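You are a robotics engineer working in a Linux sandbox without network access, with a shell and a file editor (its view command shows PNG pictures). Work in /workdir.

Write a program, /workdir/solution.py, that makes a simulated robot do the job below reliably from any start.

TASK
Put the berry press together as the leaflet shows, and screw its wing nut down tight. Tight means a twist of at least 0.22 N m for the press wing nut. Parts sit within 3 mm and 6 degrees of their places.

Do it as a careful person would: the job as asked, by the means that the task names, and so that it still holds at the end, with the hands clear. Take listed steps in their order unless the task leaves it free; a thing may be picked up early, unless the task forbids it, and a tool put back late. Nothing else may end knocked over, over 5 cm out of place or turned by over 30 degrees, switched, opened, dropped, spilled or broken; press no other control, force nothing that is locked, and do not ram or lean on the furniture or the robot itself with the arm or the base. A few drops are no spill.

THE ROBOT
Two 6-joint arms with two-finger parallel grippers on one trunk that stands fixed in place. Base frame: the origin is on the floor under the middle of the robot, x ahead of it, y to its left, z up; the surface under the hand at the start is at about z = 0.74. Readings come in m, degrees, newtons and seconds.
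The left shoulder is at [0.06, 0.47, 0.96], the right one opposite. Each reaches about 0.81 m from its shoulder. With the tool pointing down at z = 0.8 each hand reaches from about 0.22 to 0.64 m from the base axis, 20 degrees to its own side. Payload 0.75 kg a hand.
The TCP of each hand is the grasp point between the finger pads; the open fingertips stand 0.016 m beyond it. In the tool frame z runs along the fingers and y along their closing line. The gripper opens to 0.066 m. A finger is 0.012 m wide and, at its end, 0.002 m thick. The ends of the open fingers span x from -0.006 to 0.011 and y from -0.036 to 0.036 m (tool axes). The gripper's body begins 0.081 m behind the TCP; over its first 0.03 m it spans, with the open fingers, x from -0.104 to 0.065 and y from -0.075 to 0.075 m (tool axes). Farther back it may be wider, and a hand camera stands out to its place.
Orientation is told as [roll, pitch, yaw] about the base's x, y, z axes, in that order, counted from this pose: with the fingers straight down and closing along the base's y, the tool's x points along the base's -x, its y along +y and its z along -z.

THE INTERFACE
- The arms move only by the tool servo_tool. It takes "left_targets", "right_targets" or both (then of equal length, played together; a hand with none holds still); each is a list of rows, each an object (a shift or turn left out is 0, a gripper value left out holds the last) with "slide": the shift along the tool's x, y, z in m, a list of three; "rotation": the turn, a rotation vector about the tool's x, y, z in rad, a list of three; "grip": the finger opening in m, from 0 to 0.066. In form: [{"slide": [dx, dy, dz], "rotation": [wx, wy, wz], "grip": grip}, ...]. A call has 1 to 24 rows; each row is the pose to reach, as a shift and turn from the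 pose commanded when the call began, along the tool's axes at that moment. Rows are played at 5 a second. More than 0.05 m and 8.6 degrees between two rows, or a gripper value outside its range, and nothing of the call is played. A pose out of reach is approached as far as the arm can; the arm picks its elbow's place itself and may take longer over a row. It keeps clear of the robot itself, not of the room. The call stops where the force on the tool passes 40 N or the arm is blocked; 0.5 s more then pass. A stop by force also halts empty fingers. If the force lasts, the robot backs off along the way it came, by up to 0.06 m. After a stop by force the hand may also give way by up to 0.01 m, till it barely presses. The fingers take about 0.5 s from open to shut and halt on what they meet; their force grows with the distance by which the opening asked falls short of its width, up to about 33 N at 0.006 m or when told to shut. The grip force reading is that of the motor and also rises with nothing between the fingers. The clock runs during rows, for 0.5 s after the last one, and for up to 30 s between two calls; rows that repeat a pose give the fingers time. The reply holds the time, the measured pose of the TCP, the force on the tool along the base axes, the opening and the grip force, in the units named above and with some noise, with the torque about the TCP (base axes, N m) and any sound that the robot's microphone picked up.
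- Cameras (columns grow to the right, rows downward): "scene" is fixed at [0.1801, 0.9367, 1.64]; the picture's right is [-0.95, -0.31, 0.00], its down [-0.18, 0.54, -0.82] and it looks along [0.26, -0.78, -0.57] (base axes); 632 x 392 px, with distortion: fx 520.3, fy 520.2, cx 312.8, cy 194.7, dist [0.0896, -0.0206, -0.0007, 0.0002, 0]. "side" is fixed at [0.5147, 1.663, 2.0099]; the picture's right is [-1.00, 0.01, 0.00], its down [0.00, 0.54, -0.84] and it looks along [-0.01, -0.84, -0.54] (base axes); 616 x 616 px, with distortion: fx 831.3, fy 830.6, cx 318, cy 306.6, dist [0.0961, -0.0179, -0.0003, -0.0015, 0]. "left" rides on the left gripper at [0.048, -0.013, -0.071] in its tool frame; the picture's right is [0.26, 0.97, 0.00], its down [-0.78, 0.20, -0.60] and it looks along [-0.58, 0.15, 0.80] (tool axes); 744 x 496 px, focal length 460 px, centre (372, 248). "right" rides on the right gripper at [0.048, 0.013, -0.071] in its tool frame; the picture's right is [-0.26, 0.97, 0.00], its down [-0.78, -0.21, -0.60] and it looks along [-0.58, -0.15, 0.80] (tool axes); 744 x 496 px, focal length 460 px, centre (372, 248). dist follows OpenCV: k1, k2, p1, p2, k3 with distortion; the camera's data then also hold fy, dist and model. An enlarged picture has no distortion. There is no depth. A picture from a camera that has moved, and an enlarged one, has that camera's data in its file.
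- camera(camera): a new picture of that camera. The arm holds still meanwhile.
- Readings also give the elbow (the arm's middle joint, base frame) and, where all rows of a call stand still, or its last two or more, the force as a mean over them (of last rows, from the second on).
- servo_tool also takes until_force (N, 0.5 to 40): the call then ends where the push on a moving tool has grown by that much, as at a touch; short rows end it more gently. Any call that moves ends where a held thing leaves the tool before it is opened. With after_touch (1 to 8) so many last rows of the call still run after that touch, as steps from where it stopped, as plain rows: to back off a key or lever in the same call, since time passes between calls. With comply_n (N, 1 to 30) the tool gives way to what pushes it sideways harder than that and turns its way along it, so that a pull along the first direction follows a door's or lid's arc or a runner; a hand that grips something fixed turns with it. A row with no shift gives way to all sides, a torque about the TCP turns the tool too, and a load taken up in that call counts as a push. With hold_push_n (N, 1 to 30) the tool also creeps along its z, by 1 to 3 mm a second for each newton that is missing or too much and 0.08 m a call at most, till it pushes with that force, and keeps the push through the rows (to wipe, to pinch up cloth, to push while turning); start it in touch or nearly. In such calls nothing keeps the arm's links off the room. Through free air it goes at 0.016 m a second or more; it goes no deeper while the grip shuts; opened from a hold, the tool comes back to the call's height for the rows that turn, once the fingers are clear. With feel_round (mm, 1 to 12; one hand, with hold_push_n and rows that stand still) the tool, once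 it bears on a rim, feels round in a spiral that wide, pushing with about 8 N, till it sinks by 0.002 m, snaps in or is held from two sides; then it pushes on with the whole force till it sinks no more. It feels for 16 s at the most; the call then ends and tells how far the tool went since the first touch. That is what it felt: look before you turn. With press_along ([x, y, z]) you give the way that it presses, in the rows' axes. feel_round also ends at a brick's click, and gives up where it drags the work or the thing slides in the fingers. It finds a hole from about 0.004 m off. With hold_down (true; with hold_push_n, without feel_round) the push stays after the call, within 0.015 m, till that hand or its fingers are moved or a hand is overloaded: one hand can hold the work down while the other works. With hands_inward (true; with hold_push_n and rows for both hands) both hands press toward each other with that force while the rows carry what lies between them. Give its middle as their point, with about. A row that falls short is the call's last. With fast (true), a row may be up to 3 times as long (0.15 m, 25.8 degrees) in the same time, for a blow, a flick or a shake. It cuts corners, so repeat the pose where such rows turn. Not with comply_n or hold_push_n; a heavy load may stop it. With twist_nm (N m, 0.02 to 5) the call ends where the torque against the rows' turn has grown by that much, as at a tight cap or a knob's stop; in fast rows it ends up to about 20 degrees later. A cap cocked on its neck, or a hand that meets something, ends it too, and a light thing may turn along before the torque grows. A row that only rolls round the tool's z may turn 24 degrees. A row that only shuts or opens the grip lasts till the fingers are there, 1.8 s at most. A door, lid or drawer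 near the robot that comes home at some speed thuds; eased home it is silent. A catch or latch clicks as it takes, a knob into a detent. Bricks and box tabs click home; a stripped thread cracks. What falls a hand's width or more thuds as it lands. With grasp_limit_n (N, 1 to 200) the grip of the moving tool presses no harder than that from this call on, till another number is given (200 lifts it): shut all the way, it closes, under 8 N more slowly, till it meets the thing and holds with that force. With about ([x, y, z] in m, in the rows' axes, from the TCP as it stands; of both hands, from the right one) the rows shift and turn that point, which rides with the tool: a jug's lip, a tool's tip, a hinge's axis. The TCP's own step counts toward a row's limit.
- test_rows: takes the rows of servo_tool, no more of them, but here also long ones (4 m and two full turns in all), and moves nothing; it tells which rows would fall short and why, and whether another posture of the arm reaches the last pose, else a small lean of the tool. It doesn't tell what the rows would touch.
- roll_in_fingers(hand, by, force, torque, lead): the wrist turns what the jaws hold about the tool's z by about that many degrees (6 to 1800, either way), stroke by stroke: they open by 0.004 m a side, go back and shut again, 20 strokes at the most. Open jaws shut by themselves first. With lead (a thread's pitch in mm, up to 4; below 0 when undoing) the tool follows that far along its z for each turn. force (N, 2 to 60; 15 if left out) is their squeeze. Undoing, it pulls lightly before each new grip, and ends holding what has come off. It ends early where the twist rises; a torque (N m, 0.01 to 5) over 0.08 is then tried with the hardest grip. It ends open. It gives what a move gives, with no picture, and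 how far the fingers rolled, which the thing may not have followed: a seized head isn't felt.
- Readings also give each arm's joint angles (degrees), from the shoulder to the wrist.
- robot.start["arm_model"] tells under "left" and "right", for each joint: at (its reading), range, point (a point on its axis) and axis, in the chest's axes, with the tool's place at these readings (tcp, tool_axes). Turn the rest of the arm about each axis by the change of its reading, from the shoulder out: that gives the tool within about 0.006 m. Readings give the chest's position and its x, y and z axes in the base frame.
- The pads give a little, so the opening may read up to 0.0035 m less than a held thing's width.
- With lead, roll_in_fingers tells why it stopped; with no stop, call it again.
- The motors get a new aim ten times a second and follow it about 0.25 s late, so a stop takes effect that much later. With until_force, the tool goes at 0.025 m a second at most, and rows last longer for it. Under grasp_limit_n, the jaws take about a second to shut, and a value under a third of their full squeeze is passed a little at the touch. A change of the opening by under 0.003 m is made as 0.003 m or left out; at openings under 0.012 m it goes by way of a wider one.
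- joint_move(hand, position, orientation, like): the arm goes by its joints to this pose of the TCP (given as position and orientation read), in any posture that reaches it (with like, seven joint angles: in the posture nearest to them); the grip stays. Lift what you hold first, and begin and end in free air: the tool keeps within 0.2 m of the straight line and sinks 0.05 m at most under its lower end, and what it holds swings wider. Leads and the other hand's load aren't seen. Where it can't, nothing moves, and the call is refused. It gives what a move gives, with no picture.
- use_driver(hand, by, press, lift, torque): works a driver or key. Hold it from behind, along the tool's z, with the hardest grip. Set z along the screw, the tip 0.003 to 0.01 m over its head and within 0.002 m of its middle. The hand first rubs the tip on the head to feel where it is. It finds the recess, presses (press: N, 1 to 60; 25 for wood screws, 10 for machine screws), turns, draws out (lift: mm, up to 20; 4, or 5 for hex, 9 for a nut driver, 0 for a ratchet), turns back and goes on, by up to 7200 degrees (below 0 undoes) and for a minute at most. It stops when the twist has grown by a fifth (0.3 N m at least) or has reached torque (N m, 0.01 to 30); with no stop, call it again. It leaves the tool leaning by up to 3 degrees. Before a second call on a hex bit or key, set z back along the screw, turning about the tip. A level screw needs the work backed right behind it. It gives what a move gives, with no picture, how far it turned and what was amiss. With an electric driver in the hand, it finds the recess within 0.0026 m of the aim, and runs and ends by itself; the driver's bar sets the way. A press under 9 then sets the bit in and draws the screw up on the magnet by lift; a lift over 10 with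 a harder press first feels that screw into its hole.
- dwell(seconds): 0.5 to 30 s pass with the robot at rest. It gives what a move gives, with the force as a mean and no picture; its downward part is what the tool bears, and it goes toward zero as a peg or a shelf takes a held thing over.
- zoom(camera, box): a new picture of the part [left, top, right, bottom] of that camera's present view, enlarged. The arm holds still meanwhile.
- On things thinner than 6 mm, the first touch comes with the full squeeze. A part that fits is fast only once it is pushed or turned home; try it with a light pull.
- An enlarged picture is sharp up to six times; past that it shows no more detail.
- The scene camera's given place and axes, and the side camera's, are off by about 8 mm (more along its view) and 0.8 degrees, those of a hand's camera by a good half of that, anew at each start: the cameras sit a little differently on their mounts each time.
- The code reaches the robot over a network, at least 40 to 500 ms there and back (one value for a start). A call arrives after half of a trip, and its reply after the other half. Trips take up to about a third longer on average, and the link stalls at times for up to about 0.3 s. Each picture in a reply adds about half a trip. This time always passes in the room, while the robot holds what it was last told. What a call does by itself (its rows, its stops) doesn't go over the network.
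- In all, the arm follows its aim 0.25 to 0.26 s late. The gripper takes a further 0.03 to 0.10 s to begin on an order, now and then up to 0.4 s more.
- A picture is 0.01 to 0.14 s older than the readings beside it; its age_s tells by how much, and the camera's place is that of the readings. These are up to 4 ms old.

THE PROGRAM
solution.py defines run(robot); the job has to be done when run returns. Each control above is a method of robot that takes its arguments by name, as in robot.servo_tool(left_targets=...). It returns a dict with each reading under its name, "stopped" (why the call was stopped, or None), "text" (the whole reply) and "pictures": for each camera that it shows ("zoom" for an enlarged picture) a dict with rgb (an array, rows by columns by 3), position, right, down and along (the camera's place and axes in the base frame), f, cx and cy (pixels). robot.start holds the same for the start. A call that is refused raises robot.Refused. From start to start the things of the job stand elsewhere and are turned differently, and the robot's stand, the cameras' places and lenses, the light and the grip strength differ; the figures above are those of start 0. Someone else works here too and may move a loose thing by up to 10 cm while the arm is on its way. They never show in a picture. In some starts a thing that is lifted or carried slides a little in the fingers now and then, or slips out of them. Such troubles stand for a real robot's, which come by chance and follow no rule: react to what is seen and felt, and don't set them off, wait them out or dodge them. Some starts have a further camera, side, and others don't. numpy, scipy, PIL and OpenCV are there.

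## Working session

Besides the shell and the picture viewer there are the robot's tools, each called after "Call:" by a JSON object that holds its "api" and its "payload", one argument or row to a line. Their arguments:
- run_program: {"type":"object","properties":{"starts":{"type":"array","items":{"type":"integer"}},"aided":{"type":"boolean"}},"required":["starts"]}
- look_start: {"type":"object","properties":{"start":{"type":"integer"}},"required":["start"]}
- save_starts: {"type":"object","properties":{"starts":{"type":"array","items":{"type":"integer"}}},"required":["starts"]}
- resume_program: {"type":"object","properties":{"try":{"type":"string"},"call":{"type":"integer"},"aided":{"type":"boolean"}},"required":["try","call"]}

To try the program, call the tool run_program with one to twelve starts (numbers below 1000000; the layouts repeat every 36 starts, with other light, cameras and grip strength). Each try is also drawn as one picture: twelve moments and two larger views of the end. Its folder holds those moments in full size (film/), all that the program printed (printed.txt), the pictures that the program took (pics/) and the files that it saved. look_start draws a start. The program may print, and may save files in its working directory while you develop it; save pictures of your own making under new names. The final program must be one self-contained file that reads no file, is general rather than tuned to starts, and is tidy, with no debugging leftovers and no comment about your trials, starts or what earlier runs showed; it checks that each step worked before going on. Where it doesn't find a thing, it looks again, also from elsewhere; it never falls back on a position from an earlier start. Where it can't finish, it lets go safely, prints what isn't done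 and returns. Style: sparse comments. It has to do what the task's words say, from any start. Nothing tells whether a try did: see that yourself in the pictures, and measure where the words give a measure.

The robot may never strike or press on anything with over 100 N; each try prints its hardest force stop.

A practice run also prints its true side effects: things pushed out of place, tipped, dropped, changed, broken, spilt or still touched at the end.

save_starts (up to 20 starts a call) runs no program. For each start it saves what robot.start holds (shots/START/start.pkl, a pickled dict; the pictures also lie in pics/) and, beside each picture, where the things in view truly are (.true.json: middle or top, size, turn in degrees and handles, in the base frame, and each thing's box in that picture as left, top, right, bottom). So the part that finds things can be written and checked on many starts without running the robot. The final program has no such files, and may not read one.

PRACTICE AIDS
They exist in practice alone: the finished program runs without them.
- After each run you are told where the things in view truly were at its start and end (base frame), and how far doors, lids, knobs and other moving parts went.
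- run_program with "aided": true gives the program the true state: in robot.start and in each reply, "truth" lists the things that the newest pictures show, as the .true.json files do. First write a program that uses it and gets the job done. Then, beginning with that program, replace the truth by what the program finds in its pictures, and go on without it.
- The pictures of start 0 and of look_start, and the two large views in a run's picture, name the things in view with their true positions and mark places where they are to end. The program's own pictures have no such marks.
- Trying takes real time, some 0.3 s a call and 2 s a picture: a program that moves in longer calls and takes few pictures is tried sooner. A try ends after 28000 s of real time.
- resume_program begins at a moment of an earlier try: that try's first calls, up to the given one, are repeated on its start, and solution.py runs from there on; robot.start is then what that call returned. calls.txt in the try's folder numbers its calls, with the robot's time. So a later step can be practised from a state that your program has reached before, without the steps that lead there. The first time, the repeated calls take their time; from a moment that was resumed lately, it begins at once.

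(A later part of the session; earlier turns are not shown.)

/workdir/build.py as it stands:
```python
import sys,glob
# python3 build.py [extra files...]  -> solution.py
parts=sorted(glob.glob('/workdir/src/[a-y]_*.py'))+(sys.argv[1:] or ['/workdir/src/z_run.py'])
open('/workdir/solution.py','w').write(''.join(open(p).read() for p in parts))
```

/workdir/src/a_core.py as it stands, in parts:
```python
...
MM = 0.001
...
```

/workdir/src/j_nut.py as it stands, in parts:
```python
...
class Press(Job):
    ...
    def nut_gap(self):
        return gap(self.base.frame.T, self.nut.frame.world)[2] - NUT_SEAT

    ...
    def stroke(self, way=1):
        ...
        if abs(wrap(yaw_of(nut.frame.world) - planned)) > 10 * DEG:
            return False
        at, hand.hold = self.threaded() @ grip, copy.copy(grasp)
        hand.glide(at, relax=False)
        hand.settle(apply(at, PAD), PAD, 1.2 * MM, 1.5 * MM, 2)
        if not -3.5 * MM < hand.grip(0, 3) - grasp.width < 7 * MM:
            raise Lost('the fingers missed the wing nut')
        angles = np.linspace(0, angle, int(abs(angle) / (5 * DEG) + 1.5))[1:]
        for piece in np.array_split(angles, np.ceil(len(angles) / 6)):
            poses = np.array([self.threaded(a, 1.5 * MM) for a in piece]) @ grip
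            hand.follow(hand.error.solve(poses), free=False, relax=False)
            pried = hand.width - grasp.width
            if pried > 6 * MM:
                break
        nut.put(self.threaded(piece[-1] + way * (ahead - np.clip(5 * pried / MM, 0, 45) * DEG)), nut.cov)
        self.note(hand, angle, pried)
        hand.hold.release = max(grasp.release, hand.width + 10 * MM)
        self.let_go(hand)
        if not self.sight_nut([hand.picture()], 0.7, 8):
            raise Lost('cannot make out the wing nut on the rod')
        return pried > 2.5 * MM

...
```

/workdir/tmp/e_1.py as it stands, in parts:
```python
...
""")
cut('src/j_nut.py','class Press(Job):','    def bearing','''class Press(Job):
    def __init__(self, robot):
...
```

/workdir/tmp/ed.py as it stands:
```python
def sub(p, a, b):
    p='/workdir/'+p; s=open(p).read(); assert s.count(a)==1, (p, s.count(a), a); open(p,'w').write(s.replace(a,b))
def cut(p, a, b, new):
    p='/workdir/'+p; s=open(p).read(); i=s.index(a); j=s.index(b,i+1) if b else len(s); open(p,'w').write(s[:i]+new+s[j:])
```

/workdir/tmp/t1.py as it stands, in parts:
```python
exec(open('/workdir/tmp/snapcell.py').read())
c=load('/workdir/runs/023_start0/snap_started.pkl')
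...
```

View /workdir/runs/030_start0/film.png

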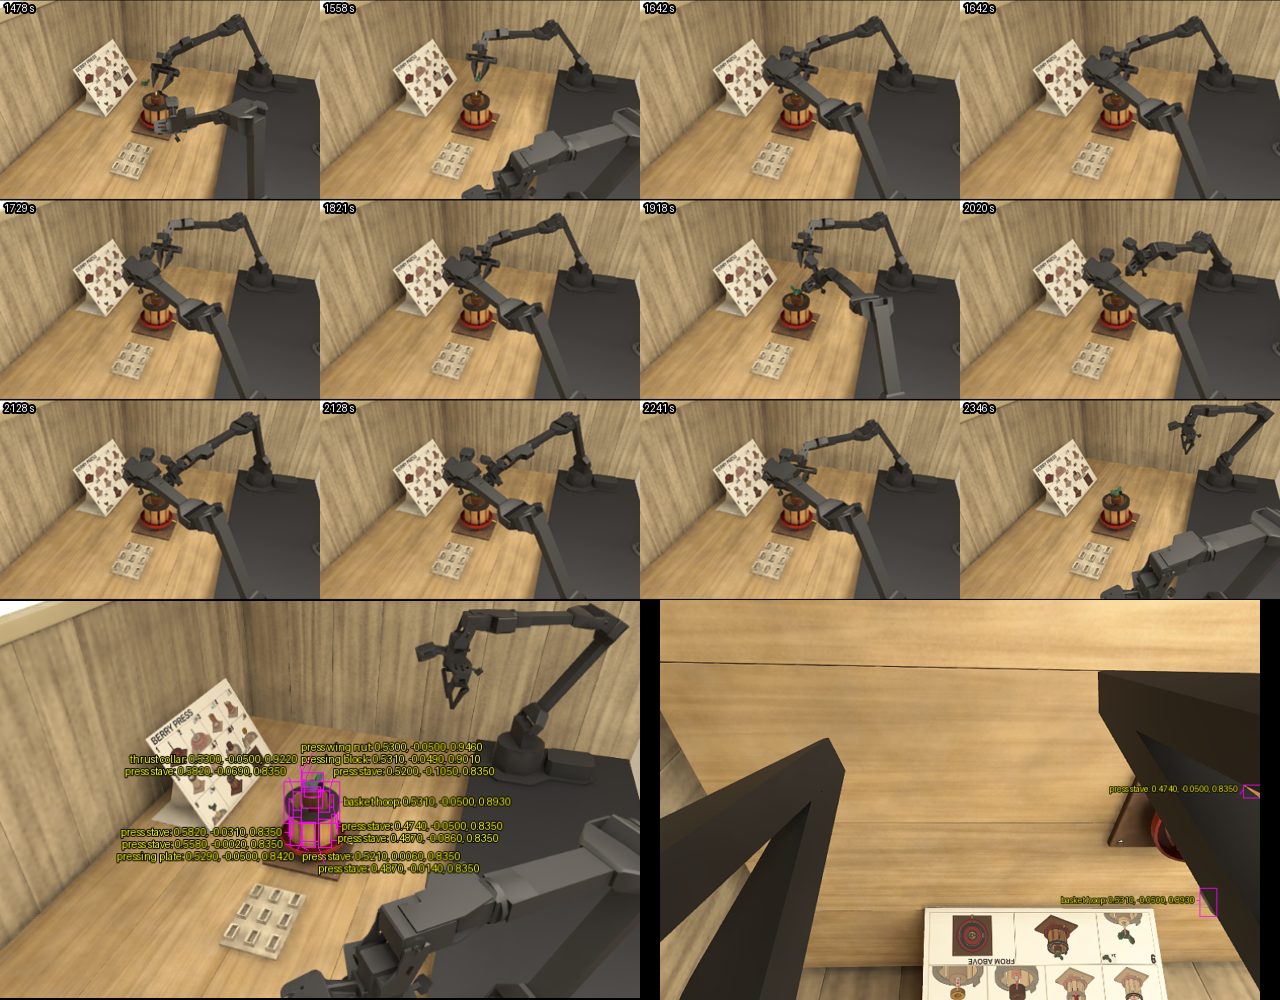

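```bash
cd /workdir && python3 - <<'EOF'
import sys; sys.path.insert(0,'/workdir/tmp')
from ed import *
sub('src/j_nut.py',"np.ceil(len(angles) / 6)):","np.ceil(len(angles) / (3 if self.nut_gap() < 1.5 * MM else 8))):")
sub('src/j_nut.py',"if pried > 6 * MM:","if pried > 4 * MM:")
sub('src/j_nut.py',"np.clip(5 * pried / MM, 0, 45)","np.clip(8 * pried / MM, 0, 20 + 3 * pried / MM)")
EOF
python3 build.py exp/trace.py src/z_run.py exp/full.py
```

```text
(no output)
```

Call:
{"api": "run_program", "payload": {
  "starts": [1,2,3,4,5,6],
  "aided": true
}}

```text
start 1: the program ran to its end; ended at 2388 s after 1235 calls; force stops 0; side effects: none; picture: runs/031_start1/film.png
truly, at the start (base frame, m): press stave middle [0.502, 0.284, 0.803], turned -90.0 degrees; press stave middle [0.502, 0.22, 0.803], turned -90.0 degrees; press stave middle [0.502, 0.156, 0.803], turned -90.0 degrees; press stave middle [0.55, 0.284, 0.803], turned -90.0 degrees; press stave middle [0.55, 0.22, 0.803], turned -90.0 degrees; press stave middle [0.55, 0.156, 0.803], turned -90.0 degrees; press stave middle [0.598, 0.284, 0.803], turned -90.0 degrees; press stave middle [0.598, 0.22, 0.803], turned -90.0 degrees; press stave middle [0.598, 0.156, 0.803], turned -90.0 degrees; drain grid middle [0.658, -0.255, 0.75], turned -110.0 degrees; basket hoop middle [0.467, -0.276, 0.758], turned -84.0 degrees; pressing plate middle [0.447, -0.441, 0.783], turned -94.0 degrees; pressing block middle [0.622, -0.365, 0.756], turned -88.0 degrees; thrust collar middle [0.552, -0.413, 0.745], turned -57.0 degrees; press wing nut middle [0.694, -0.4, 0.758], turned -106.0 degrees
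truly, at the end (base frame, m): press stave middle [0.583, -0.031, 0.835], turned -70.0 degrees; press stave middle [0.558, -0.098, 0.835], turned -150.0 degrees; press stave middle [0.474, -0.05, 0.835], turned -90.0 degrees; press stave middle [0.558, -0.002, 0.835], turned -30.0 degrees; press stave middle [0.52, 0.005, 0.835], turned 10.0 degrees; press stave middle [0.52, -0.105, 0.835], turned 170.0 degrees; press stave middle [0.582, -0.069, 0.835], turned -110.0 degrees; press stave middle [0.487, -0.086, 0.835], turned -50.0 degrees; press stave middle [0.487, -0.014, 0.835], turned -131.0 degrees; drain grid middle [0.53, -0.05, 0.79], turned -142.0 degrees; basket hoop middle [0.53, -0.05, 0.893], turned -90.0 degrees; pressing plate middle [0.529, -0.05, 0.842], turned -27.0 degrees; pressing block middle [0.531, -0.049, 0.901], turned -69.0 degrees; thrust collar middle [0.53, -0.05, 0.922], turned 43.0 degrees; press wing nut middle [0.53, -0.05, 0.946], turned -115.0 degrees
the fingers missed the basket hoop
the fingers missed the basket hoop
the fingers missed the basket hoop
the fingers missed the basket hoop
DONE xyz [ -0.2  -0.  188.1] yaw -115.0 tilt 0.5 TRUE [  0.   0. 206.] yaw -115.0 tilt 0; believed [ -0.   -0.  205.6]
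real 2162 s, robot 2388 s, calls 1235

start 2: the program ran to its end; ended at 2263 s after 1230 calls; force stops 0; side effects: none; picture: runs/031_start2/film.png
truly, at the start (base frame, m): press stave middle [0.502, 0.284, 0.803], turned -90.0 degrees; press stave middle [0.502, 0.22, 0.803], turned -90.0 degrees; press stave middle [0.502, 0.156, 0.803], turned -90.0 degrees; press stave middle [0.55, 0.284, 0.803], turned -90.0 degrees; press stave middle [0.55, 0.22, 0.803], turned -90.0 degrees; press stave middle [0.55, 0.156, 0.803], turned -90.0 degrees; press stave middle [0.598, 0.284, 0.803], turned -90.0 degrees; press stave middle [0.598, 0.22, 0.803], turned -90.0 degrees; press stave middle [0.598, 0.156, 0.803], turned -90.0 degrees; drain grid middle [0.696, -0.226, 0.75], turned -97.0 degrees; basket hoop middle [0.489, -0.27, 0.758], turned -94.0 degrees; pressing plate middle [0.513, -0.436, 0.783], turned -75.0 degrees; pressing block middle [0.624, -0.372, 0.756], turned -95.0 degrees; thrust collar middle [0.611, -0.466, 0.745], turned -109.0 degrees; press wing nut middle [0.685, -0.333, 0.758], turned -90.0 degrees
truly, at the end (base frame, m): press stave middle [0.583, -0.031, 0.835], turned -69.0 degrees; press stave middle [0.558, -0.098, 0.835], turned -150.0 degrees; press stave middle [0.474, -0.05, 0.835], turned -91.0 degrees; press stave middle [0.558, -0.002, 0.835], turned -30.0 degrees; press stave middle [0.521, 0.005, 0.835], turned 9.0 degrees; press stave middle [0.52, -0.105, 0.835], turned 171.0 degrees; press stave middle [0.583, -0.07, 0.835], turned -110.0 degrees; press stave middle [0.487, -0.086, 0.835], turned -50.0 degrees; press stave middle [0.487, -0.014, 0.835], turned -130.0 degrees;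 drain grid middle [0.53, -0.05, 0.79], turned -90.0 degrees; basket hoop middle [0.53, -0.051, 0.893], turned 90.0 degrees; pressing plate middle [0.53, -0.049, 0.842], turned -134.0 degrees; pressing block middle [0.531, -0.05, 0.901], turned -6.0 degrees; thrust collar middle [0.53, -0.049, 0.922], turned -139.0 degrees; press wing nut middle [0.53, -0.05, 0.946], turned -119.0 degrees
the right arm was stopped: stopped in row 9 (right hand): the held thing left the tool; the commanded pose is now the measured one
DONE xyz [ -0.1   0.1 188.1] yaw 61.0 tilt 0.4 TRUE [  0.   0. 206.] yaw -119.0 tilt 0; believed [  0.    0.  205.5]
real 2049 s, robot 2263 s, calls 1230

start 3: the program ran to its end; ended at 2531 s after 1283 calls; force stops 0; side effects: none; picture: runs/031_start3/film.png
truly, at the start (base frame, m): press stave middle [0.502, 0.284, 0.803], turned -90.0 degrees; press stave middle [0.502, 0.22, 0.803], turned -90.0 degrees; press stave middle [0.502, 0.156, 0.803], turned -90.0 degrees; press stave middle [0.55, 0.284, 0.803], turned -90.0 degrees; press stave middle [0.55, 0.22, 0.803], turned -90.0 degrees; press stave middle [0.55, 0.156, 0.803], turned -90.0 degrees; press stave middle [0.598, 0.284, 0.803], turned -90.0 degrees; press stave middle [0.598, 0.22, 0.803], turned -90.0 degrees; press stave middle [0.598, 0.156, 0.803], turned -90.0 degrees; drain grid middle [0.667, -0.22, 0.75], turned -86.0 degrees; basket hoop middle [0.466, -0.263, 0.758], turned -84.0 degrees; pressing plate middle [0.475, -0.445, 0.783], turned -60.0 degrees; pressing block middle [0.637, -0.312, 0.756], turned -79.0 degrees; thrust collar middle [0.683, -0.459, 0.745], turned -119.0 degrees; press wing nut middle [0.709, -0.368, 0.758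], turned -95.0 degrees
truly, at the end (base frame, m): press stave middle [0.583, -0.031, 0.835], turned -70.0 degrees; press stave middle [0.558, -0.099, 0.835], turned -150.0 degrees; press stave middle [0.474, -0.05, 0.835], turned -90.0 degrees; press stave middle [0.558, -0.002, 0.835], turned -30.0 degrees; press stave middle [0.521, 0.006, 0.835], turned 10.0 degrees; press stave middle [0.52, -0.105, 0.835], turned 170.0 degrees; press stave middle [0.582, -0.069, 0.835], turned -110.0 degrees; press stave middle [0.487, -0.086, 0.835], turned -50.0 degrees; press stave middle [0.487, -0.015, 0.835], turned -130.0 degrees; drain grid middle [0.529, -0.05, 0.79], turned -13.0 degrees; basket hoop middle [0.531, -0.049, 0.893], turned -89.0 degrees; pressing plate middle [0.53, -0.051, 0.842], turned 85.0 degrees; pressing block middle [0.531, -0.049, 0.901], turned -58.0 degrees; thrust collar middle [0.53, -0.05, 0.922], turned -89.0 degrees; press wing nut middle [0.53, -0.05, 0.946], turned -103.0 degrees
out of the right arm's reach
no way to set the pressing plate down
DONE xyz [  0.  -0. 188.] yaw -103.5 tilt 0.3 TRUE [  0.   0. 206.] yaw -103.0 tilt 0; believed [  0.1  -0.1 205.5]
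real 2279 s, robot 2531 s, calls 1283

start 4: the program ran to its end; ended at 2209 s after 1190 calls; force stops 0; side effects: none; picture: runs/031_start4/film.png
truly, at the start (base frame, m): press stave middle [0.502, 0.284, 0.803], turned -90.0 degrees; press stave middle [0.502, 0.22, 0.803], turned -90.0 degrees; press stave middle [0.502, 0.156, 0.803], turned -90.0 degrees; press stave middle [0.55, 0.284, 0.803], turned -90.0 degrees; press stave middle [0.55, 0.22, 0.803], turned -90.0 degrees; press stave middle [0.55, 0.156, 0.803], turned -90.0 degrees; press stave middle [0.598, 0.284, 0.803], turned -90.0 degrees; press stave middle [0.598, 0.22, 0.803], turned -90.0 degrees; press stave middle [0.598, 0.156, 0.803], turned -90.0 degrees; drain grid middle [0.662, -0.248, 0.75], turned -123.0 degrees; basket hoop middle [0.483, -0.259, 0.758], turned -96.0 degrees; pressing plate middle [0.431, -0.417, 0.783], turned -118.0 degrees; pressing block middle [0.607, -0.363, 0.756], turned -107.0 degrees; thrust collar middle [0.664, -0.447, 0.745], turned -108.0 degrees; press wing nut middle [0.743, -0.398, 0.758], turned -102.0 degrees
truly, at the end (base frame, m): press stave middle [0.582, -0.031, 0.835], turned -70.0 degrees; press stave middle [0.558, -0.098, 0.835], turned -150.0 degrees; press stave middle [0.474, -0.05, 0.835], turned -90.0 degrees; press stave middle [0.558, -0.002, 0.835], turned -30.0 degrees; press stave middle [0.52, 0.005, 0.835], turned 9.0 degrees; press stave middle [0.52, -0.105, 0.835], turned 170.0 degrees; press stave middle [0.582, -0.069, 0.835], turned -110.0 degrees; press stave middle [0.487, -0.086, 0.835], turned -50.0 degrees; press stave middle [0.487, -0.014, 0.835], turned -130.0 degrees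; drain grid middle [0.531, -0.05, 0.79], turned -100.0 degrees; basket hoop middle [0.53, -0.049, 0.893], turned -90.0 degrees; pressing plate middle [0.529, -0.049, 0.842], turned 155.0 degrees; pressing block middle [0.53, -0.05, 0.901], turned -18.0 degrees; thrust collar middle [0.529, -0.05, 0.922], turned -137.0 degrees; press wing nut middle [0.53, -0.05, 0.946], turned -107.0 degrees
the stave is not where it was
DONE xyz [ -0.1  -0.  188.1] yaw -106.8 tilt 0.3 TRUE [  0.   0. 206.] yaw -107.0 tilt 0; believed [ -0.   -0.  205.5]
real 2011 s, robot 2209 s, calls 1190

start 5: the program ran to its end; ended at 2150 s after 1195 calls; force stops 0; side effects: none; picture: runs/031_start5/film.png
truly, at the start (base frame, m): press stave middle [0.502, 0.284, 0.803], turned -90.0 degrees; press stave middle [0.502, 0.22, 0.803], turned -90.0 degrees; press stave middle [0.502, 0.156, 0.803], turned -90.0 degrees; press stave middle [0.55, 0.284, 0.803], turned -90.0 degrees; press stave middle [0.55, 0.22, 0.803], turned -90.0 degrees; press stave middle [0.55, 0.156, 0.803], turned -90.0 degrees; press stave middle [0.598, 0.284, 0.803], turned -90.0 degrees; press stave middle [0.598, 0.22, 0.803], turned -90.0 degrees; press stave middle [0.598, 0.156, 0.803], turned -90.0 degrees; drain grid middle [0.636, -0.236, 0.75], turned -111.0 degrees; basket hoop middle [0.458, -0.258, 0.758], turned -99.0 degrees; pressing plate middle [0.46, -0.43, 0.783], turned -79.0 degrees; pressing block middle [0.581, -0.345, 0.756], turned -97.0 degrees; thrust collar middle [0.669, -0.478, 0.745], turned -71.0 degrees; press wing nut middle [0.7, -0.388, 0.758], turned -75.0 degrees
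truly, at the end (base frame, m): press stave middle [0.583, -0.031, 0.835], turned -69.0 degrees; press stave middle [0.558, -0.099, 0.835], turned -150.0 degrees; press stave middle [0.474, -0.05, 0.835], turned -90.0 degrees; press stave middle [0.558, -0.001, 0.835], turned -31.0 degrees; press stave middle [0.52, 0.005, 0.835], turned 10.0 degrees; press stave middle [0.521, -0.105, 0.835], turned 171.0 degrees; press stave middle [0.582, -0.069, 0.835], turned -110.0 degrees; press stave middle [0.488, -0.086, 0.835], turned -50.0 degrees; press stave middle [0.487, -0.014, 0.835], turned -130.0 degrees; drain grid middle [0.53, -0.049, 0.79], turned -151.0 degrees; basket hoop middle [0.531, -0.049, 0.893], turned -90.0 degrees; pressing plate middle [0.529, -0.05, 0.842], turned -149.0 degrees; pressing block middle [0.531, -0.049, 0.901], turned 4.0 degrees; thrust collar middle [0.53, -0.049, 0.922], turned -40.0 degrees; press wing nut middle [0.53, -0.05, 0.946], turned 69.0 degrees
the wing nut is not where it was
DONE xyz [ -0.1   0.1 188.1] yaw 69.4 tilt 0.4 TRUE [  0.   0. 206.] yaw 69.0 tilt 0; believed [  0.    0.1 205.6]
real 1971 s, robot 2150 s, calls 1195

start 6: the program ran to its end; ended at 2624 s after 1228 calls; force stops 0; side effects: none; picture: runs/031_start6/film.png
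truly, at the start (base frame, m): press stave middle [0.502, 0.284, 0.803], turned -90.0 degrees; press stave middle [0.502, 0.22, 0.803], turned -90.0 degrees; press stave middle [0.502, 0.156, 0.803], turned -90.0 degrees; press stave middle [0.55, 0.284, 0.803], turned -90.0 degrees; press stave middle [0.55, 0.22, 0.803], turned -90.0 degrees; press stave middle [0.55, 0.156, 0.803], turned -90.0 degrees; press stave middle [0.598, 0.284, 0.803], turned -90.0 degrees; press stave middle [0.598, 0.22, 0.803], turned -90.0 degrees; press stave middle [0.598, 0.156, 0.803], turned -90.0 degrees; drain grid middle [0.721, -0.261, 0.75], turned -78.0 degrees; basket hoop middle [0.499, -0.252, 0.758], turned -93.0 degrees; pressing plate middle [0.491, -0.428, 0.783], turned -59.0 degrees; pressing block middle [0.642, -0.355, 0.756], turned -93.0 degrees; thrust collar middle [0.636, -0.442, 0.745], turned -62.0 degrees; press wing nut middle [0.756, -0.396, 0.758], turned -84.0 degrees
truly, at the end (base frame, m): press stave middle [0.583, -0.031, 0.835], turned -70.0 degrees; press stave middle [0.558, -0.098, 0.835], turned -150.0 degrees; press stave middle [0.474, -0.05, 0.835], turned -91.0 degrees; press stave middle [0.558, -0.002, 0.835], turned -30.0 degrees; press stave middle [0.52, 0.005, 0.835], turned 10.0 degrees; press stave middle [0.52, -0.105, 0.835], turned 170.0 degrees; press stave middle [0.582, -0.069, 0.835], turned -110.0 degrees; press stave middle [0.487, -0.086, 0.835], turned -50.0 degrees; press stave middle [0.487, -0.014, 0.835], turned -130.0 degrees; drain grid middle [0.53, -0.05, 0.79], turned -65.0 degrees; basket hoop middle [0.53, -0.051, 0.893], turned -90.0 degrees; pressing plate middle [0.53, -0.049, 0.842], turned -135.0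 degrees; pressing block middle [0.53, -0.049, 0.901], turned -14.0 degrees; thrust collar middle [0.529, -0.05, 0.922], turned 58.0 degrees; press wing nut middle [0.53, -0.05, 0.946], turned 58.0 degrees
the stave is not where it was
DONE xyz [ -0.1   0.1 188.1] yaw -122.3 tilt 0.3 TRUE [  0.   0. 206.] yaw 58.0 tilt 0; believed [  0.    0.1 205.5]
real 2301 s, robot 2624 s, calls 1228
```

```bash
cd /workdir; for i in 1 2 3 4 5 6; do echo "== $i"; grep -n "PRINT\|STOPPED\|FOUND\|FAILED\|TEXT\|nudged" runs/031_start$i/trace.txt | cut -c1-210; done
```

```text
== 1
83:[275 548s] see#52 watch FAILED >  1.2s
85:[279 553s] see#54 watch FAILED >  0.9s
86:[279 553s] see#55 watch FAILED >  0.9s
185:[582 1066s] PRINT the fingers missed the basket hoop
188:[593 1097s] FOUND basket hoop xyz [ -63.2 -226.4    0.7] yaw 51.7 tilt 0.2 TRUE [ -63. -226.   18.] yaw -83.0 tilt 0; believed [ -63.2 -226.4   18.5]
194:[603 1122s] PRINT the fingers missed the basket hoop
197:[612 1141s] FOUND basket hoop xyz [ -63.2 -226.5    0.7] yaw 52.6 tilt 0.2 TRUE [ -63. -226.   18.] yaw -83.0 tilt 0; believed [ -63.1 -226.5   18.5]
203:[622 1167s] PRINT the fingers missed the basket hoop
206:[631 1186s] FOUND basket hoop xyz [ -63.7 -226.8    0.8] yaw 74.5 tilt 0.1 TRUE [ -63. -226.   18.] yaw -83.0 tilt 0; believed [ -63.6 -226.8   18.6]
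212:[641 1210s] PRINT the fingers missed the basket hoop
215:[650 1228s] FOUND basket hoop xyz [ -63.7 -226.1    0.7] yaw 97.4 tilt 0.2 TRUE [ -63. -226.   18.] yaw -83.0 tilt 0; believed [ -63.7 -226.1   18.5]
267:[835 1535s] nudged right
269:[842 1562s] FOUND wing nut xyz [ 172.3 -351.7    0.1] yaw 27.9 tilt 0.2 TRUE [ 172. -351.   18.] yaw -152.0 tilt 0; believed [ 172.4 -351.7   17.5]
402:[1225 2356s] see#200 sight_nut FAILED >  0.5s
405:[1230 2363s] PRINT DONE xyz [ -0.2  -0.  188.1] yaw -115.0 tilt 0.5 TRUE [  0.   0. 206.] yaw -115.0 tilt 0; believed [ -0.   -0.  205.6]
406:[1235 2388s] PRINT real 2162 s, robot 2388 s, calls 1235
== 2
117:[397 741s] see#70 watch FAILED >  1.6s
196:[657 1156s] STOPPED servo_tool stopped in row 9 (right hand): the held thing left the tool; the commanded pose is now the measured one
197:[657 1156s] TEXT stopped in row 9 (right hand): the held thing left the tool; the commanded pose is now the measured one
198:[657 1156s] PRINT the right arm was stopped: stopped in row 9 (right hand): the held thing left the tool; the commanded pose is now the measured one
201:[667 1182s] FOUND pressing plate xyz [ -17.2 -387.3   -0.6] yaw -0.0 tilt 0.0 TRUE [ -17. -386.   43.] yaw -73.0 tilt 0; believed [ -17.2 -387.3   41.9]
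241:[828 1446s] nudged right
243:[835 1470s] FOUND wing nut xyz [ 165.9 -282.4   -0.2] yaw 33.1 tilt 0.1 TRUE [ 166. -283.   18.] yaw -147.0 tilt 0; believed [ 165.9 -282.4   17.2]
378:[1225 2240s] PRINT DONE xyz [ -0.1   0.1 188.1] yaw 61.0 tilt 0.4 TRUE [  0.   0. 206.] yaw -119.0 tilt 0; believed [  0.    0.  205.5]
379:[1230 2263s] PRINT real 2049 s, robot 2263 s, calls 1230
== 3
195:[682 1312s] see#110 watch FAILED >  1.1s
197:[682 1312s] PRINT out of the right arm's reach
198:[686 1321s] PRINT no way to set the pressing plate down
242:[864 1621s] nudged right
244:[870 1644s] FOUND wing nut xyz [ 189.  -318.4   -0.5] yaw 34.9 tilt 0.1 TRUE [ 189. -319.   18.] yaw -145.0 tilt 0; believed [ 189.  -318.4   16.9]
377:[1273 2498s] see#189 sight_nut FAILED >  0.5s
380:[1278 2507s] PRINT DONE xyz [  0.  -0. 188.] yaw -103.5 tilt 0.3 TRUE [  0.   0. 206.] yaw -103.0 tilt 0; believed [  0.1  -0.1 205.5]
381:[1283 2531s] PRINT real 2279 s, robot 2531 s, calls 1283
== 4
34:[109 255s] see#26 check_place FAILED >  0.8s
35:[109 255s] PRINT the stave is not where it was
37:[117 280s] FOUND stave xyz [-22.9 330.5   0.5] yaw 89.8 tilt 0.1 TRUE [-28. 334.  63.] yaw -90.0 tilt 0; believed [-22.9 330.4  55.5]
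89:[299 584s] see#55 watch FAILED >  0.7s
234:[788 1388s] nudged right
236:[795 1414s] FOUND wing nut xyz [ 222.2 -349.8   -0.8] yaw 26.4 tilt 0.1 TRUE [ 222. -349.   18.] yaw -154.0 tilt 0; believed [ 222.3 -349.8   16.7]
369:[1180 2180s] see#184 sight_nut FAILED >  0.4s
372:[1185 2187s] PRINT DONE xyz [ -0.1  -0.  188.1] yaw -106.8 tilt 0.3 TRUE [  0.   0. 206.] yaw -107.0 tilt 0; believed [ -0.   -0.  205.5]
373:[1190 2209s] PRINT real 2011 s, robot 2209 s, calls 1190
== 5
225:[779 1312s] see#124 check_place FAILED >  0.2s
226:[779 1312s] PRINT the wing nut is not where it was
228:[786 1331s] FOUND wing nut xyz [ 159.4 -243.1    0. ] yaw 112.0 tilt 0.1 TRUE [ 160. -243.   18.] yaw -68.0 tilt 0; believed [ 159.4 -243.1   17.5]
232:[795 1356s] nudged right
234:[800 1370s] FOUND wing nut xyz [ 170.  -237.5    0. ] yaw 169.6 tilt 0.1 TRUE [ 170. -237.   18.] yaw -10.0 tilt 0; believed [ 170.  -237.5   17.5]
367:[1185 2122s] see#183 sight_nut FAILED >  0.3s
370:[1190 2129s] PRINT DONE xyz [ -0.1   0.1 188.1] yaw 69.4 tilt 0.4 TRUE [  0.   0. 206.] yaw 69.0 tilt 0; believed [  0.    0.1 205.6]
371:[1195 2150s] PRINT real 1971 s, robot 2150 s, calls 1195
== 6
34:[106 286s] see#26 check_place FAILED >  0.8s
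35:[106 286s] PRINT the stave is not where it was
37:[114 313s] FOUND stave xyz [-25.6 330.8   0.1] yaw 89.6 tilt 0.1 TRUE [-28. 334.  63.] yaw -90.0 tilt 0; believed [-25.6 330.7  55.1]
134:[444 973s] see#78 watch FAILED >  1.2s
234:[789 1607s] nudged right
236:[795 1633s] FOUND wing nut xyz [ 237.8 -342.3   -0.2] yaw 156.0 tilt 0.0 TRUE [ 238. -343.   18.] yaw -24.0 tilt 0; believed [ 237.8 -342.3   17.3]
240:[806 1668s] nudged right
242:[811 1684s] FOUND wing nut xyz [ 241.4 -340.7   -0.1] yaw 177.6 tilt 0.0 TRUE [ 242. -342.   18.] yaw -3.0 tilt 0; believed [ 241.4 -340.7   17.3]
377:[1223 2598s] PRINT DONE xyz [ -0.1   0.1 188.1] yaw -122.3 tilt 0.3 TRUE [  0.   0. 206.] yaw 58.0 tilt 0; believed [  0.    0.1 205.5]
378:[1228 2624s] PRINT real 2301 s, robot 2624 s, calls 1228
```

```bash
cd /workdir && echo "-- s1 hoop"; sed -n '12,30p' runs/031_start1/trace.txt | grep -i hoop | cut -c1-230;  sed -n 179,190p runs/031_start1/trace.txt | cut -c1-230; echo "-- s1 stave"; sed -n 78,92p runs/031_start1/trace.txt | cut -c1-330; echo "-- s3 plate"; sed -n 187,208p runs/031_start3/trace.txt | cut -c1-330; echo "-- s4"; sed -n 31,42p runs/031_start4/trace.txt | cut -c1-250; ls runs/031_start4/*.pkl | head -30
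```

```text
-- s1 hoop
[45 136s] see#15 search sc/base:0.96(371) sc/ hoop:0.83(419) > scene(-0.0 -0.5 -0.1 | -0.0 0.0 -0.0) basket hoop(-0.0 -0.0 0.1 | -0.0 -0.0 -2.1) 0.1s
[570 1042s] SNAP 10 call 570
[570 1042s] plan basket hoop right tilt 45 direct 0.2s
[573 1053s] see#103 check_place ri/base:1.00(15) ri/ hoop:0.78(522) > right(-0.0 0.2 -0.2 | 0.0 0.1 -0.1) basket hoop(0.0 0.1 -0.0 | -0.1 -0.1 1.9) 0.1s
[575 1057s] see#104 check_place ri/ hoop:0.80(300) > right(0.1 0.1 -0.0 | 0.0 0.0 -0.0) basket hoop(-0.8 -0.5 0.0 | -0.0 -0.1 0.2) 0.1s
[577 1059s] see#105 check_place ri/ hoop:0.74(252) > right(-0.1 -0.0 -0.1 | -0.0 0.0 -0.0) basket hoop(-0.0 -0.0 -0.1 | -0.0 -0.0 -1.0) 0.1s
[582 1066s] grip right 0 -> 15.4 21.3 q [ 41.  43. 110. -77.  47. 139.]
[582 1066s] PRINT the fingers missed the basket hoop
[584 1069s] grip right 18 -> 18.2 0.1 q [ 41.  43. 110. -77.  47. 139.]
[593 1097s] see#106 search sc/base:1.00(168) sc/ hoop:0.82(415) > scene(0.0 -0.0 -0.0 | -0.0 0.0 -0.0) basket hoop(-0.0 -0.0 0.0 | -0.0 -0.0 1.0) 0.1s
[593 1097s] FOUND basket hoop xyz [ -63.2 -226.4    0.7] yaw 51.7 tilt 0.2 TRUE [ -63. -226.   18.] yaw -83.0 tilt 0; believed [ -63.2 -226.4   18.5]
[593 1097s] plan basket hoop right tilt 45 direct 0.2s
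[596 1111s] see#107 check_place ri/base:1.00(9) ri/ hoop:0.77(518) > right(-0.1 0.1 -0.3 | 0.0 0.1 -0.1) basket hoop(0.2 0.0 -0.0 | -0.1 -0.1 0.8) 0.1s
-- s1 stave
[255 506s] plan stave left tilt 15 via [0.36 0.01] yaw 105 1.0s
[259 520s] see#49 check_place le/base:0.79(479) le/rack:0.87(248) le/stave:0.95(161) > left(0.1 -0.7 -1.0 | -0.1 0.2 -0.0) stave(-1.4 0.3 -0.2 | -0.0 0.0 0.1) 0.2s
[261 523s] see#50 check_place le/base:0.80(468) le/rack:0.83(150) le/stave:0.70(132) > left(0.1 -0.0 0.5 | -0.0 -0.0 -0.1) stave(1.0 -0.2 0.2 | 0.1 0.0 0.1) 0.2s
[263 526s] see#51 check_place le/base:0.84(445) le/rack:0.77(149) le/stave:0.66(158) > left(0.1 0.1 0.3 | -0.0 -0.0 -0.0) stave(0.2 0.1 0.3 | 0.0 0.0 0.1) 0.2s
[267 532s] grip left 0 -> 9.0 20.8 q [-24.  45.  70. -16.  60.  73.]
[275 548s] see#52 watch FAILED >  1.2s
[275 548s] see#53 watch le/base:0.92(261) le/stave:0.70(147) ri/base:0.90(379) ri/rack:0.81(45) ri/stave:0.70(154) si/base:0.92(694) si/stave:0.27(73) > left(0.7 0.3 1.9 | -0.2 0.1 -0.1) right(-0.3 0.1 -0.4 | 0.0 -0.1 0.0) side(0.1 0.0 -0.0 | 0.0 -0.0 -0.0) stave(-0.3 1.9 -1.3 | 0.7 0.8 1.4) 1.0s
[279 553s] see#54 watch FAILED >  0.9s
[279 553s] see#55 watch FAILED >  0.9s
[279 553s] see#56 watch le/base:0.92(243) le/stave:0.64(143) ri/base:0.90(383) ri/rack:0.84(47) ri/stave:0.62(156) si/base:0.91(699) si/stave:0.34(83) > left(-0.2 -0.2 0.7 | -0.2 0.0 -0.1) right(-0.0 -0.1 -0.0 | -0.0 -0.0 0.0) side(0.0 0.1 0.0 | 0.0 -0.0 -0.0) stave(0.2 -0.1 0.8 | -0.1 0.7 -0.3) 0.4s
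[285 563s]    lower to 0: (-2.0 -0.3 0.7 | 0.0 0.4 0.3) F [  7.1 -12.8   2.2] w 9.0 load 0.3
[287 567s] grip left 22 -> 22.1 0.0 q [-56.  50.  61.  -6.  56.  22.]
[288 570s] plan stave right tilt 30 direct 0.1s
[291 579s] see#57 check_place ri/base:0.91(179) ri/rack:0.92(74) ri/stave:0.92(194) > right(-0.5 -0.2 -0.3 | -0.0 -0.0 -0.0) stave(-1.2 -0.2 -0.2 | -0.1 -0.1 -0.6) 0.1s
[293 582s] see#58 check_place ri/base:0.88(56) ri/rack:0.85(163) ri/stave:0.95(119) > right(0.1 -0.0 0.0 | -0.0 -0.1 -0.0) stave(-0.4 0.1 0.0 | 0.0 -0.0 -1.0) 0.1s
-- s3 plate
[661 1266s] see#106 sits le/base:0.83(580) le/rack:1.00(5) le/ hoop:0.81(321) ri/base:0.93(103) ri/ hoop:0.80(140) sc/base:0.89(618) sc/ hoop:0.85(460) > left(-0.0 0.0 -0.0 | 0.0 0.0 0.0) right(0.1 0.4 0.2 | -0.0 -0.0 -0.0) scene(-0.0 0.1 0.0 | 0.0 -0.0 -0.0) basket hoop(0.9 -0.6 0.1 | 0.1 0.0 0.4) 0.5s
[661 1266s] SITS True basket hoop xyz [  0.6   0.9 134.3] yaw 90.4 tilt 0.1 TRUE [  1.   1. 153.] yaw -89.0 tilt 0; believed [  0.6   0.9 152.1]
[661 1266s] SNAP 11 call 661
[661 1266s] plan pressing plate right tilt 38 direct 1.9s
[665 1281s] see#107 check_place ri/base:0.81(346) ri/rack:0.33(2) ri/plate:0.95(240) > right(-1.0 -0.6 -1.4 | 0.1 -0.3 -0.0) pressing plate(0.3 0.1 -0.0 | 0.2 -0.1 -0.0) 0.2s
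[667 1284s] see#108 check_place ri/base:0.74(234) ri/plate:0.98(150) > right(-0.2 0.1 -0.4 | -0.0 -0.1 -0.1) pressing plate(-0.6 -0.4 0.0 | 0.1 -0.1 -0.1) 0.2s
[669 1287s] see#109 check_place ri/base:0.74(244) ri/plate:0.97(173) > right(0.1 0.1 -0.3 | -0.0 -0.0 -0.0) pressing plate(0.2 -0.0 0.0 | 0.1 -0.1 -0.0) 0.2s
[675 1297s] grip right 0 -> 29.8 20.9 q [ -16.   38.   99.   55.   56. -120.]
[682 1312s] see#110 watch FAILED >  1.1s
[682 1312s] see#111 watch le/base:0.85(573) le/rack:1.00(5) le/plate:0.94(153) ri/plate:0.96(219) sc/base:0.86(273) sc/plate:0.91(175) > left(-0.0 -0.0 0.0 | -0.0 0.0 0.0) right(-0.2 0.8 0.7 | 0.0 0.0 -0.0) scene(-0.1 0.0 0.0 | 0.0 0.0 -0.0) pressing plate(9.7 29.7 4.9 | 23.9 -7.9 -0.1) 0.5s
[682 1312s] PRINT out of the right arm's reach
[686 1321s] PRINT no way to set the pressing plate down
[696 1336s] see#112 watch le/base:0.82(576) le/rack:1.00(3) le/plate:0.90(2) ri/plate:0.92(219) sc/plate:0.84(205) > left(-0.0 0.0 0.0 | -0.0 0.0 -0.0) right(-0.8 -0.5 -0.2 | -0.1 -0.0 0.1) scene(-0.0 -0.0 -0.0 | -0.0 0.0 0.0) pressing plate(-0.0 0.0 0.1 | 0.0 0.1 0.0) 0.3s
[700 1340s] see#113 watch le/base:0.81(576) le/rack:1.00(3) le/plate:0.89(2) ri/plate:0.90(219) sc/plate:0.85(205) > left(-0.0 -0.0 0.0 | -0.0 0.0 -0.0) right(-0.2 -0.0 0.1 | -0.1 -0.0 0.0) scene(-0.0 -0.0 -0.0 | -0.0 0.0 0.0) pressing plate(-0.1 -0.1 0.0 | -0.0 0.0 -0.0) 0.2s
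[709 1353s]    lower to 0: (1.0 -0.8 0.5 | -0.2 -0.2 -150.5) F [ 2.1  0.7 -0.1] w 28.4 load 6.0
[711 1356s] grip right 42 -> 41.4 0.0 q [  7.  37.  90. -12.  56.  98.]
[712 1359s] plan pressing plate right tilt 38 direct 2.0s
[716 1372s] see#114 check_place ri/base:0.81(347) ri/rack:0.26(2) ri/plate:0.96(245) > right(-0.7 -0.3 -1.2 | 0.1 -0.3 0.0) pressing plate(-1.4 0.9 -0.0 | -0.2 0.2 -0.0) 0.2s
[718 1375s] see#115 check_place ri/base:0.77(236) ri/plate:0.97(158) > right(-0.3 0.2 -0.4 | -0.0 -0.1 -0.1) pressing plate(0.5 0.1 0.0 | -0.0 0.1 -0.1) 0.2s
[720 1378s] see#116 check_place ri/base:0.78(241) ri/plate:0.97(164) > right(-0.0 -0.1 -0.3 | -0.0 -0.1 -0.0) pressing plate(0.3 0.0 -0.0 | -0.0 0.1 -0.0) 0.2s
[724 1386s] grip right 0 -> 29.1 20.2 q [ -16.   39.   98.   56.   55. -121.]
[731 1402s] see#117 watch le/base:0.85(574) le/plate:0.88(139) ri/plate:0.89(184) sc/base:0.86(248) sc/plate:0.86(168) > left(0.1 0.0 -0.0 | -0.0 -0.0 -0.0) right(0.2 0.5 0.5 | -0.1 0.2 0.1) scene(-0.0 0.0 0.1 | 0.0 -0.0 0.0) pressing plate(-4.1 -3.3 0.1 | -2.9 3.7 0.0) 0.3s
-- s4
[106 246s] SITS True drain grid xyz [ 0.9  0.3 40.4] yaw -0.0 tilt 0.4 TRUE [ 1.  0. 50.] yaw -100.0 tilt 0; believed [ 0.8  0.3 50.4]
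[106 246s] SNAP 01 call 106
[106 246s] plan stave left tilt 60 direct 0.1s
[109 255s] see#26 check_place FAILED >  0.8s
[109 255s] PRINT the stave is not where it was
[117 280s] see#27 search sc/base:0.98(85) sc/rack:0.93(161) sc/stave:0.91(64) > scene(0.1 -0.1 0.2 | 0.0 -0.0 -0.0) stave(0.0 -0.0 0.0 | -0.0 -0.0 -0.0) 0.1s
[117 280s] FOUND stave xyz [-22.9 330.5   0.5] yaw 89.8 tilt 0.1 TRUE [-28. 334.  63.] yaw -90.0 tilt 0; believed [-22.9 330.4  55.5]
[117 280s] plan stave left tilt 60 direct 0.1s
[120 292s] see#28 check_place le/base:0.65(311) le/rack:0.83(317) le/stave:0.73(168) > left(0.2 0.4 0.1 | 0.1 0.0 0.1) stave(-0.2 4.1 -0.1 | -0.1 0.0 7.5) 0.2s
[123 297s] see#29 check_place le/base:0.62(295) le/rack:0.61(24) le/stave:0.66(68) > left(0.0 -0.4 -0.0 | 0.1 0.1 -0.2) stave(-2.7 -1.6 0.0 | 0.0 -0.0 -0.4) 0.2s
[125 300s] see#30 check_place le/base:0.66(277) le/rack:0.63(21) le/stave:0.71(101) > left(-0.1 0.1 0.4 | 0.0 0.0 -0.0) stave(1.7 -0.6 0.0 | 0.0 0.0 3.4) 0.2s
[130 307s] grip left 0 -> 10.2 23.0 q [ -2.  45.  94. -77.  59. 134.]
runs/031_start4/see026.pkl
runs/031_start4/see055.pkl
runs/031_start4/see184.pkl
runs/031_start4/snap_00.pkl
runs/031_start4/snap_01.pkl
runs/031_start4/snap_02.pkl
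runs/031_start4/snap_03.pkl
runs/031_start4/snap_04.pkl
runs/031_start4/snap_05.pkl
runs/031_start4/snap_06.pkl
runs/031_start4/snap_07.pkl
runs/031_start4/snap_08.pkl
runs/031_start4/snap_09.pkl
runs/031_start4/snap_10.pkl
runs/031_start4/snap_11.pkl
runs/031_start4/snap_12.pkl
runs/031_start4/snap_13.pkl
runs/031_start4/snap_14.pkl
runs/031_start4/snap_15.pkl
runs/031_start4/start.pkl
```

```bash
cd /workdir && for i in 1 2 3 4 5 6; do echo "== $i $(grep -c STROKE runs/031_start$i/trace.txt) strokes; $(grep 'grip right 0' runs/031_start$i/trace.txt | tail -1 | cut -c1-50) $(grep 'grip left 0' runs/031_start$i/trace.txt | tail -1| cut -c1-50)"; grep "SITS.*wing" runs/031_start$i/trace.txt | cut -c1-150; grep "STROKE" runs/031_start$i/trace.txt | tail -3 | cut -c1-150;  done; ls runs/031_start4 | grep -v "^v[0-9]\|pkl"; ls runs/031_start4/pics | wc -l;  ls runs/031_start4/pics | head -8; sed -n 1,20p runs/031_start4/trace.txt | cut -c1-260; du -sh runs; df -h /workdir | tail -1
```

```text
== 1 24 strokes; [1218 2345s] grip right 0 -> 5.3 21.5 q [ 28.  52. [1203 2319s] grip left 0 -> 5.3 21.0 q [-57.  55. 
[882 1634s] SITS True wing nut xyz [ -0.   -0.  197.9] yaw -9.8 tilt 0.3 TRUE [  0.   0. 215.] yaw 170.0 tilt 0; believed [  0.1   0.  215.3]
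[1190 2291s] STROKE r t45 a110 pried 0.0 Mz -0.22 .  188.3] yaw 158.4 tilt 0.0 TRUE [  0.   0. 206.] yaw -21.0 ti
[1208 2327s] STROKE l t50 a70 pried 0.0 Mz -0.10 .  187.9] yaw 89.3 tilt 0.0 TRUE [  0.   0. 206.] yaw -90.0 ti
[1221 2350s] STROKE r t45 a110 pried 5.6 Mz -0.41  188.] yaw 81.2 tilt 0.0 TRUE [  0.   0. 206.] yaw -115.0 t
== 2 24 strokes; [1213 2225s] grip right 0 -> 5.2 28.9 q [ 30.  48. [1199 2200s] grip left 0 -> 5.2 28.6 q [-57.  54. 
[874 1538s] SITS True wing nut xyz [ -0.    0.  197.9] yaw -9.9 tilt 0.2 TRUE [  0.   0. 215.] yaw 170.0 tilt 0; believed [  0.    0.  215.4]
[1184 2169s] STROKE r t35 a105 pried -0.1 Mz -0.18 .  188.3] yaw 160.9 tilt 0.0 TRUE [  0.   0. 206.] yaw -19.0 ti
[1204 2209s] STROKE l t55 a75 pried -0.1 Mz 0.02 .  187.9] yaw 86.6 tilt 0.0 TRUE [  0.   0. 206.] yaw -93.0 ti
[1216 2230s] STROKE r t45 a110 pried 5.1 Mz -0.33  188.] yaw 76.9 tilt 0.0 TRUE [  0.   0. 206.] yaw -119.0 t
== 3 24 strokes; [1267 2488s] grip right 0 -> 5.5 21.1 q [ 27.  55. [1253 2462s] grip left 0 -> 5.4 21.1 q [-57.  54. 
[916 1728s] SITS True wing nut xyz [  0.1  -0.1 198.2] yaw 0.4 tilt 0.2 TRUE [  0.   0. 215.] yaw -179.0 tilt 0; believed [  0.1   0.  215.6]
[1238 2430s] STROKE r t50 a110 pried 0.1 Mz 0.10 .  188.2] yaw 156.2 tilt 0.0 TRUE [  0.   0. 206.] yaw -24.0 ti
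[1258 2471s] STROKE l t50 a65 pried 0.1 Mz -0.11 .  187.9] yaw 91.4 tilt 0.0 TRUE [  0.   0. 206.] yaw -89.0 ti
[1269 2492s] STROKE r t40 a110 pried 4.2 Mz -0.48 .  188.1] yaw 92.6 tilt 0.0 TRUE [  0.   0. 206.] yaw -103.0 t
== 4 24 strokes; [1173 2169s] grip right 0 -> 5.3 23.1 q [ 27.  53. [1158 2143s] grip left 0 -> 5.3 22.8 q [-55.  55. 
[836 1488s] SITS True wing nut xyz [ -0.1  -0.  197.7] yaw 0.6 tilt 0.1 TRUE [  0.   0. 215.] yaw -179.0 tilt 0; believed [ -0.1   0.  215.2]
[1146 2116s] STROKE r t50 a115 pried 0.0 Mz -0.01 .  188.3] yaw 155.5 tilt 0.0 TRUE [  0.   0. 206.] yaw -23.0 ti
[1163 2151s] STROKE l t45 a65 pried 0.0 Mz -0.19 .  187.9] yaw 91.5 tilt 0.0 TRUE [  0.   0. 206.] yaw -88.0 ti
[1176 2174s] STROKE r t45 a115 pried 7.2 Mz -0.37  188.] yaw 88.3 tilt 0.0 TRUE [  0.   0. 206.] yaw -107.0 t
== 5 24 strokes; [1178 2112s] grip right 0 -> 5.3 33.1 q [ 28.  54. [1162 2086s] grip left 0 -> 4.9 32.7 q [-57.  54. 
[838 1435s] SITS True wing nut xyz [  0.  -0. 198.] yaw -179.4 tilt 0.1 TRUE [  0.   0. 215.] yaw 1.0 tilt 0; believed [  0.    0.  215.5]
[1148 2057s] STROKE r t45 a110 pried -0.4 Mz -0.23 .  188.3] yaw -20.8 tilt 0.0 TRUE [  0.   0. 206.] yaw 160.0 ti
[1167 2094s] STROKE l t55 a70 pried -0.4 Mz -0.18 .  187.9] yaw -90.6 tilt 0.0 TRUE [  0.   0. 206.] yaw 90.0 til
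[1181 2116s] STROKE r t45 a110 pried 6.9 Mz -0.41  188.] yaw -94.6 tilt 0.0 TRUE [  0.   0. 206.] yaw 70.0 til
== 6 24 strokes; [1210 2578s] grip right 0 -> 5.3 33.1 q [ 31.  53. [1194 2548s] grip left 0 -> 5.0 32.5 q [-57.  56. 
[858 1780s] SITS True wing nut xyz [  0.    0.1 197.8] yaw 170.6 tilt 0.1 TRUE [  0.   0. 215.] yaw -9.0 tilt 0; believed [  0.1   0.1 215.3]
[1181 2516s] STROKE r t40 a110 pried -0.3 Mz -0.13 .  188.4] yaw -19.8 tilt 0.0 TRUE [  0.   0. 206.] yaw 161.0 ti
[1199 2557s] STROKE l t50 a70 pried -0.3 Mz -0.07  188.] yaw -88.9 tilt 0.0 TRUE [  0.   0. 206.] yaw 91.0 til
[1214 2585s] STROKE r t40 a110 pried 7.2 Mz -0.41  188.] yaw -107.8 tilt 0.0 TRUE [  0.   0. 206.] yaw 58.0 til
calls.txt
film
film.png
pics
printed.txt
solution.py
trace.txt
596
000_left.json
000_left.png
000_right.json
000_right.png
000_scene.json
000_scene.png
000_side.json
000_side.png
[9 18s] see#1 search sc/base:0.87(774) > scene(0.1 -6.8 -2.3 | -0.3 0.0 -0.1) base(-0.7 0.7 -0.0 | -0.0 -0.0 -0.0) 0.2s
[10 18s] see#2 survey sc/base:0.80(620) > scene(0.7 -1.7 -0.3 | -0.1 -0.0 0.0) 0.2s
[11 18s] see#3 survey sc/base:0.91(1041) > scene(0.4 1.0 1.1 | 0.0 -0.0 -0.0) 0.1s
[12 18s] see#4 survey si/base:0.93(991) > side(-12.4 -10.4 4.9 | 0.0 0.8 0.8) 0.3s
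[13 18s] see#5 survey si/base:0.91(1443) > side(-1.9 -0.5 1.8 | -0.0 0.1 0.0) 0.1s
[17 44s] see#6 train le/base:0.82(1092) > left(-10.1 -0.1 5.8 | 0.7 1.3 -0.9) 0.2s
[20 52s] see#7 train le/base:0.80(1041) > left(-0.0 2.4 -1.7 | -0.5 -0.6 -0.5) 0.1s
[22 57s] see#8 train le/base:0.85(1160) > left(-0.6 0.1 -0.5 | -0.1 -0.1 0.1) 0.1s
[28 80s] see#9 train ri/base:0.81(1027) > right(5.9 -5.8 -5.2 | 1.1 0.4 -2.9) 0.2s
[31 90s] see#10 train ri/base:0.82(1045) > right(0.5 -1.6 1.4 | 0.6 0.3 -0.2) 0.1s
[34 97s] see#11 train ri/base:0.84(1164) > right(-0.6 -0.2 -0.0 | 0.2 -0.1 -0.2) 0.1s
[38 110s] see#12 search sc/base:0.91(402) sc/rack:0.87(654) > scene(-0.0 -1.1 -0.5 | -0.0 -0.0 0.0) rack(0.1 -0.0 -0.0 | -0.0 -0.0 -0.0) 0.2s
[43 122s] see#13 survey le/base:0.84(196) le/rack:0.77(1072) sc/base:0.88(688) sc/rack:0.85(126) si/base:0.93(552) si/rack:0.77(179) > left(-0.8 0.8 0.2 | -0.1 -0.1 -0.0) scene(0.5 0.1 -0.1 | 0.0 -0.0 -0.0) side(-0.3 -0.2 -0.5 | -0.0 0.0 0.0) rack(-0.1 -0.1 -0
[46 131s] see#14 search sc/base:0.91(1010) sc/ grid:0.99(117) > scene(-0.2 0.3 0.2 | 0.0 0.0 0.0) drain grid(0.0 -0.0 -0.0 | -0.0 -0.0 -0.0) 0.2s
[46 131s] see#15 search sc/base:0.92(1009) sc/ hoop:0.87(374) > scene(-0.1 0.2 0.1 | 0.0 0.0 0.0) basket hoop(-0.1 -0.0 -0.1 | 0.0 0.0 -0.0) 0.3s
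[46 131s] see#16 search sc/base:0.92(1009) sc/plate:0.90(185) > scene(-0.1 0.1 0.1 | 0.0 0.0 0.0) pressing plate(0.0 -0.1 -0.0 | -0.0 -0.0 0.0) 0.3s
[46 131s] see#17 search sc/base:0.92(1009) sc/block:0.86(113) > scene(-0.1 0.1 0.1 | 0.0 0.0 0.0) pressing block(0.0 -0.0 -0.0 | -0.0 0.0 -0.0) 0.3s
[47 131s] see#18 search sc/base:0.93(634) sc/ollar:0.86(70) > scene(-0.1 0.1 0.1 | 0.0 0.0 -0.0) thrust collar(0.0 -0.0 -0.0 | 0.0 0.0 -0.0) 0.1s
[47 131s] see#19 search sc/base:0.93(634) sc/g nut:0.88(73) > scene(-0.0 0.1 0.1 | 0.0 0.0 -0.0) wing nut(0.0 0.0 -0.0 | -0.0 -0.0 0.0) 0.1s
[47 131s] SNAP 00 call 47
2.2G	runs
/dev/vda        252G  3.8G   78G   5% /
```

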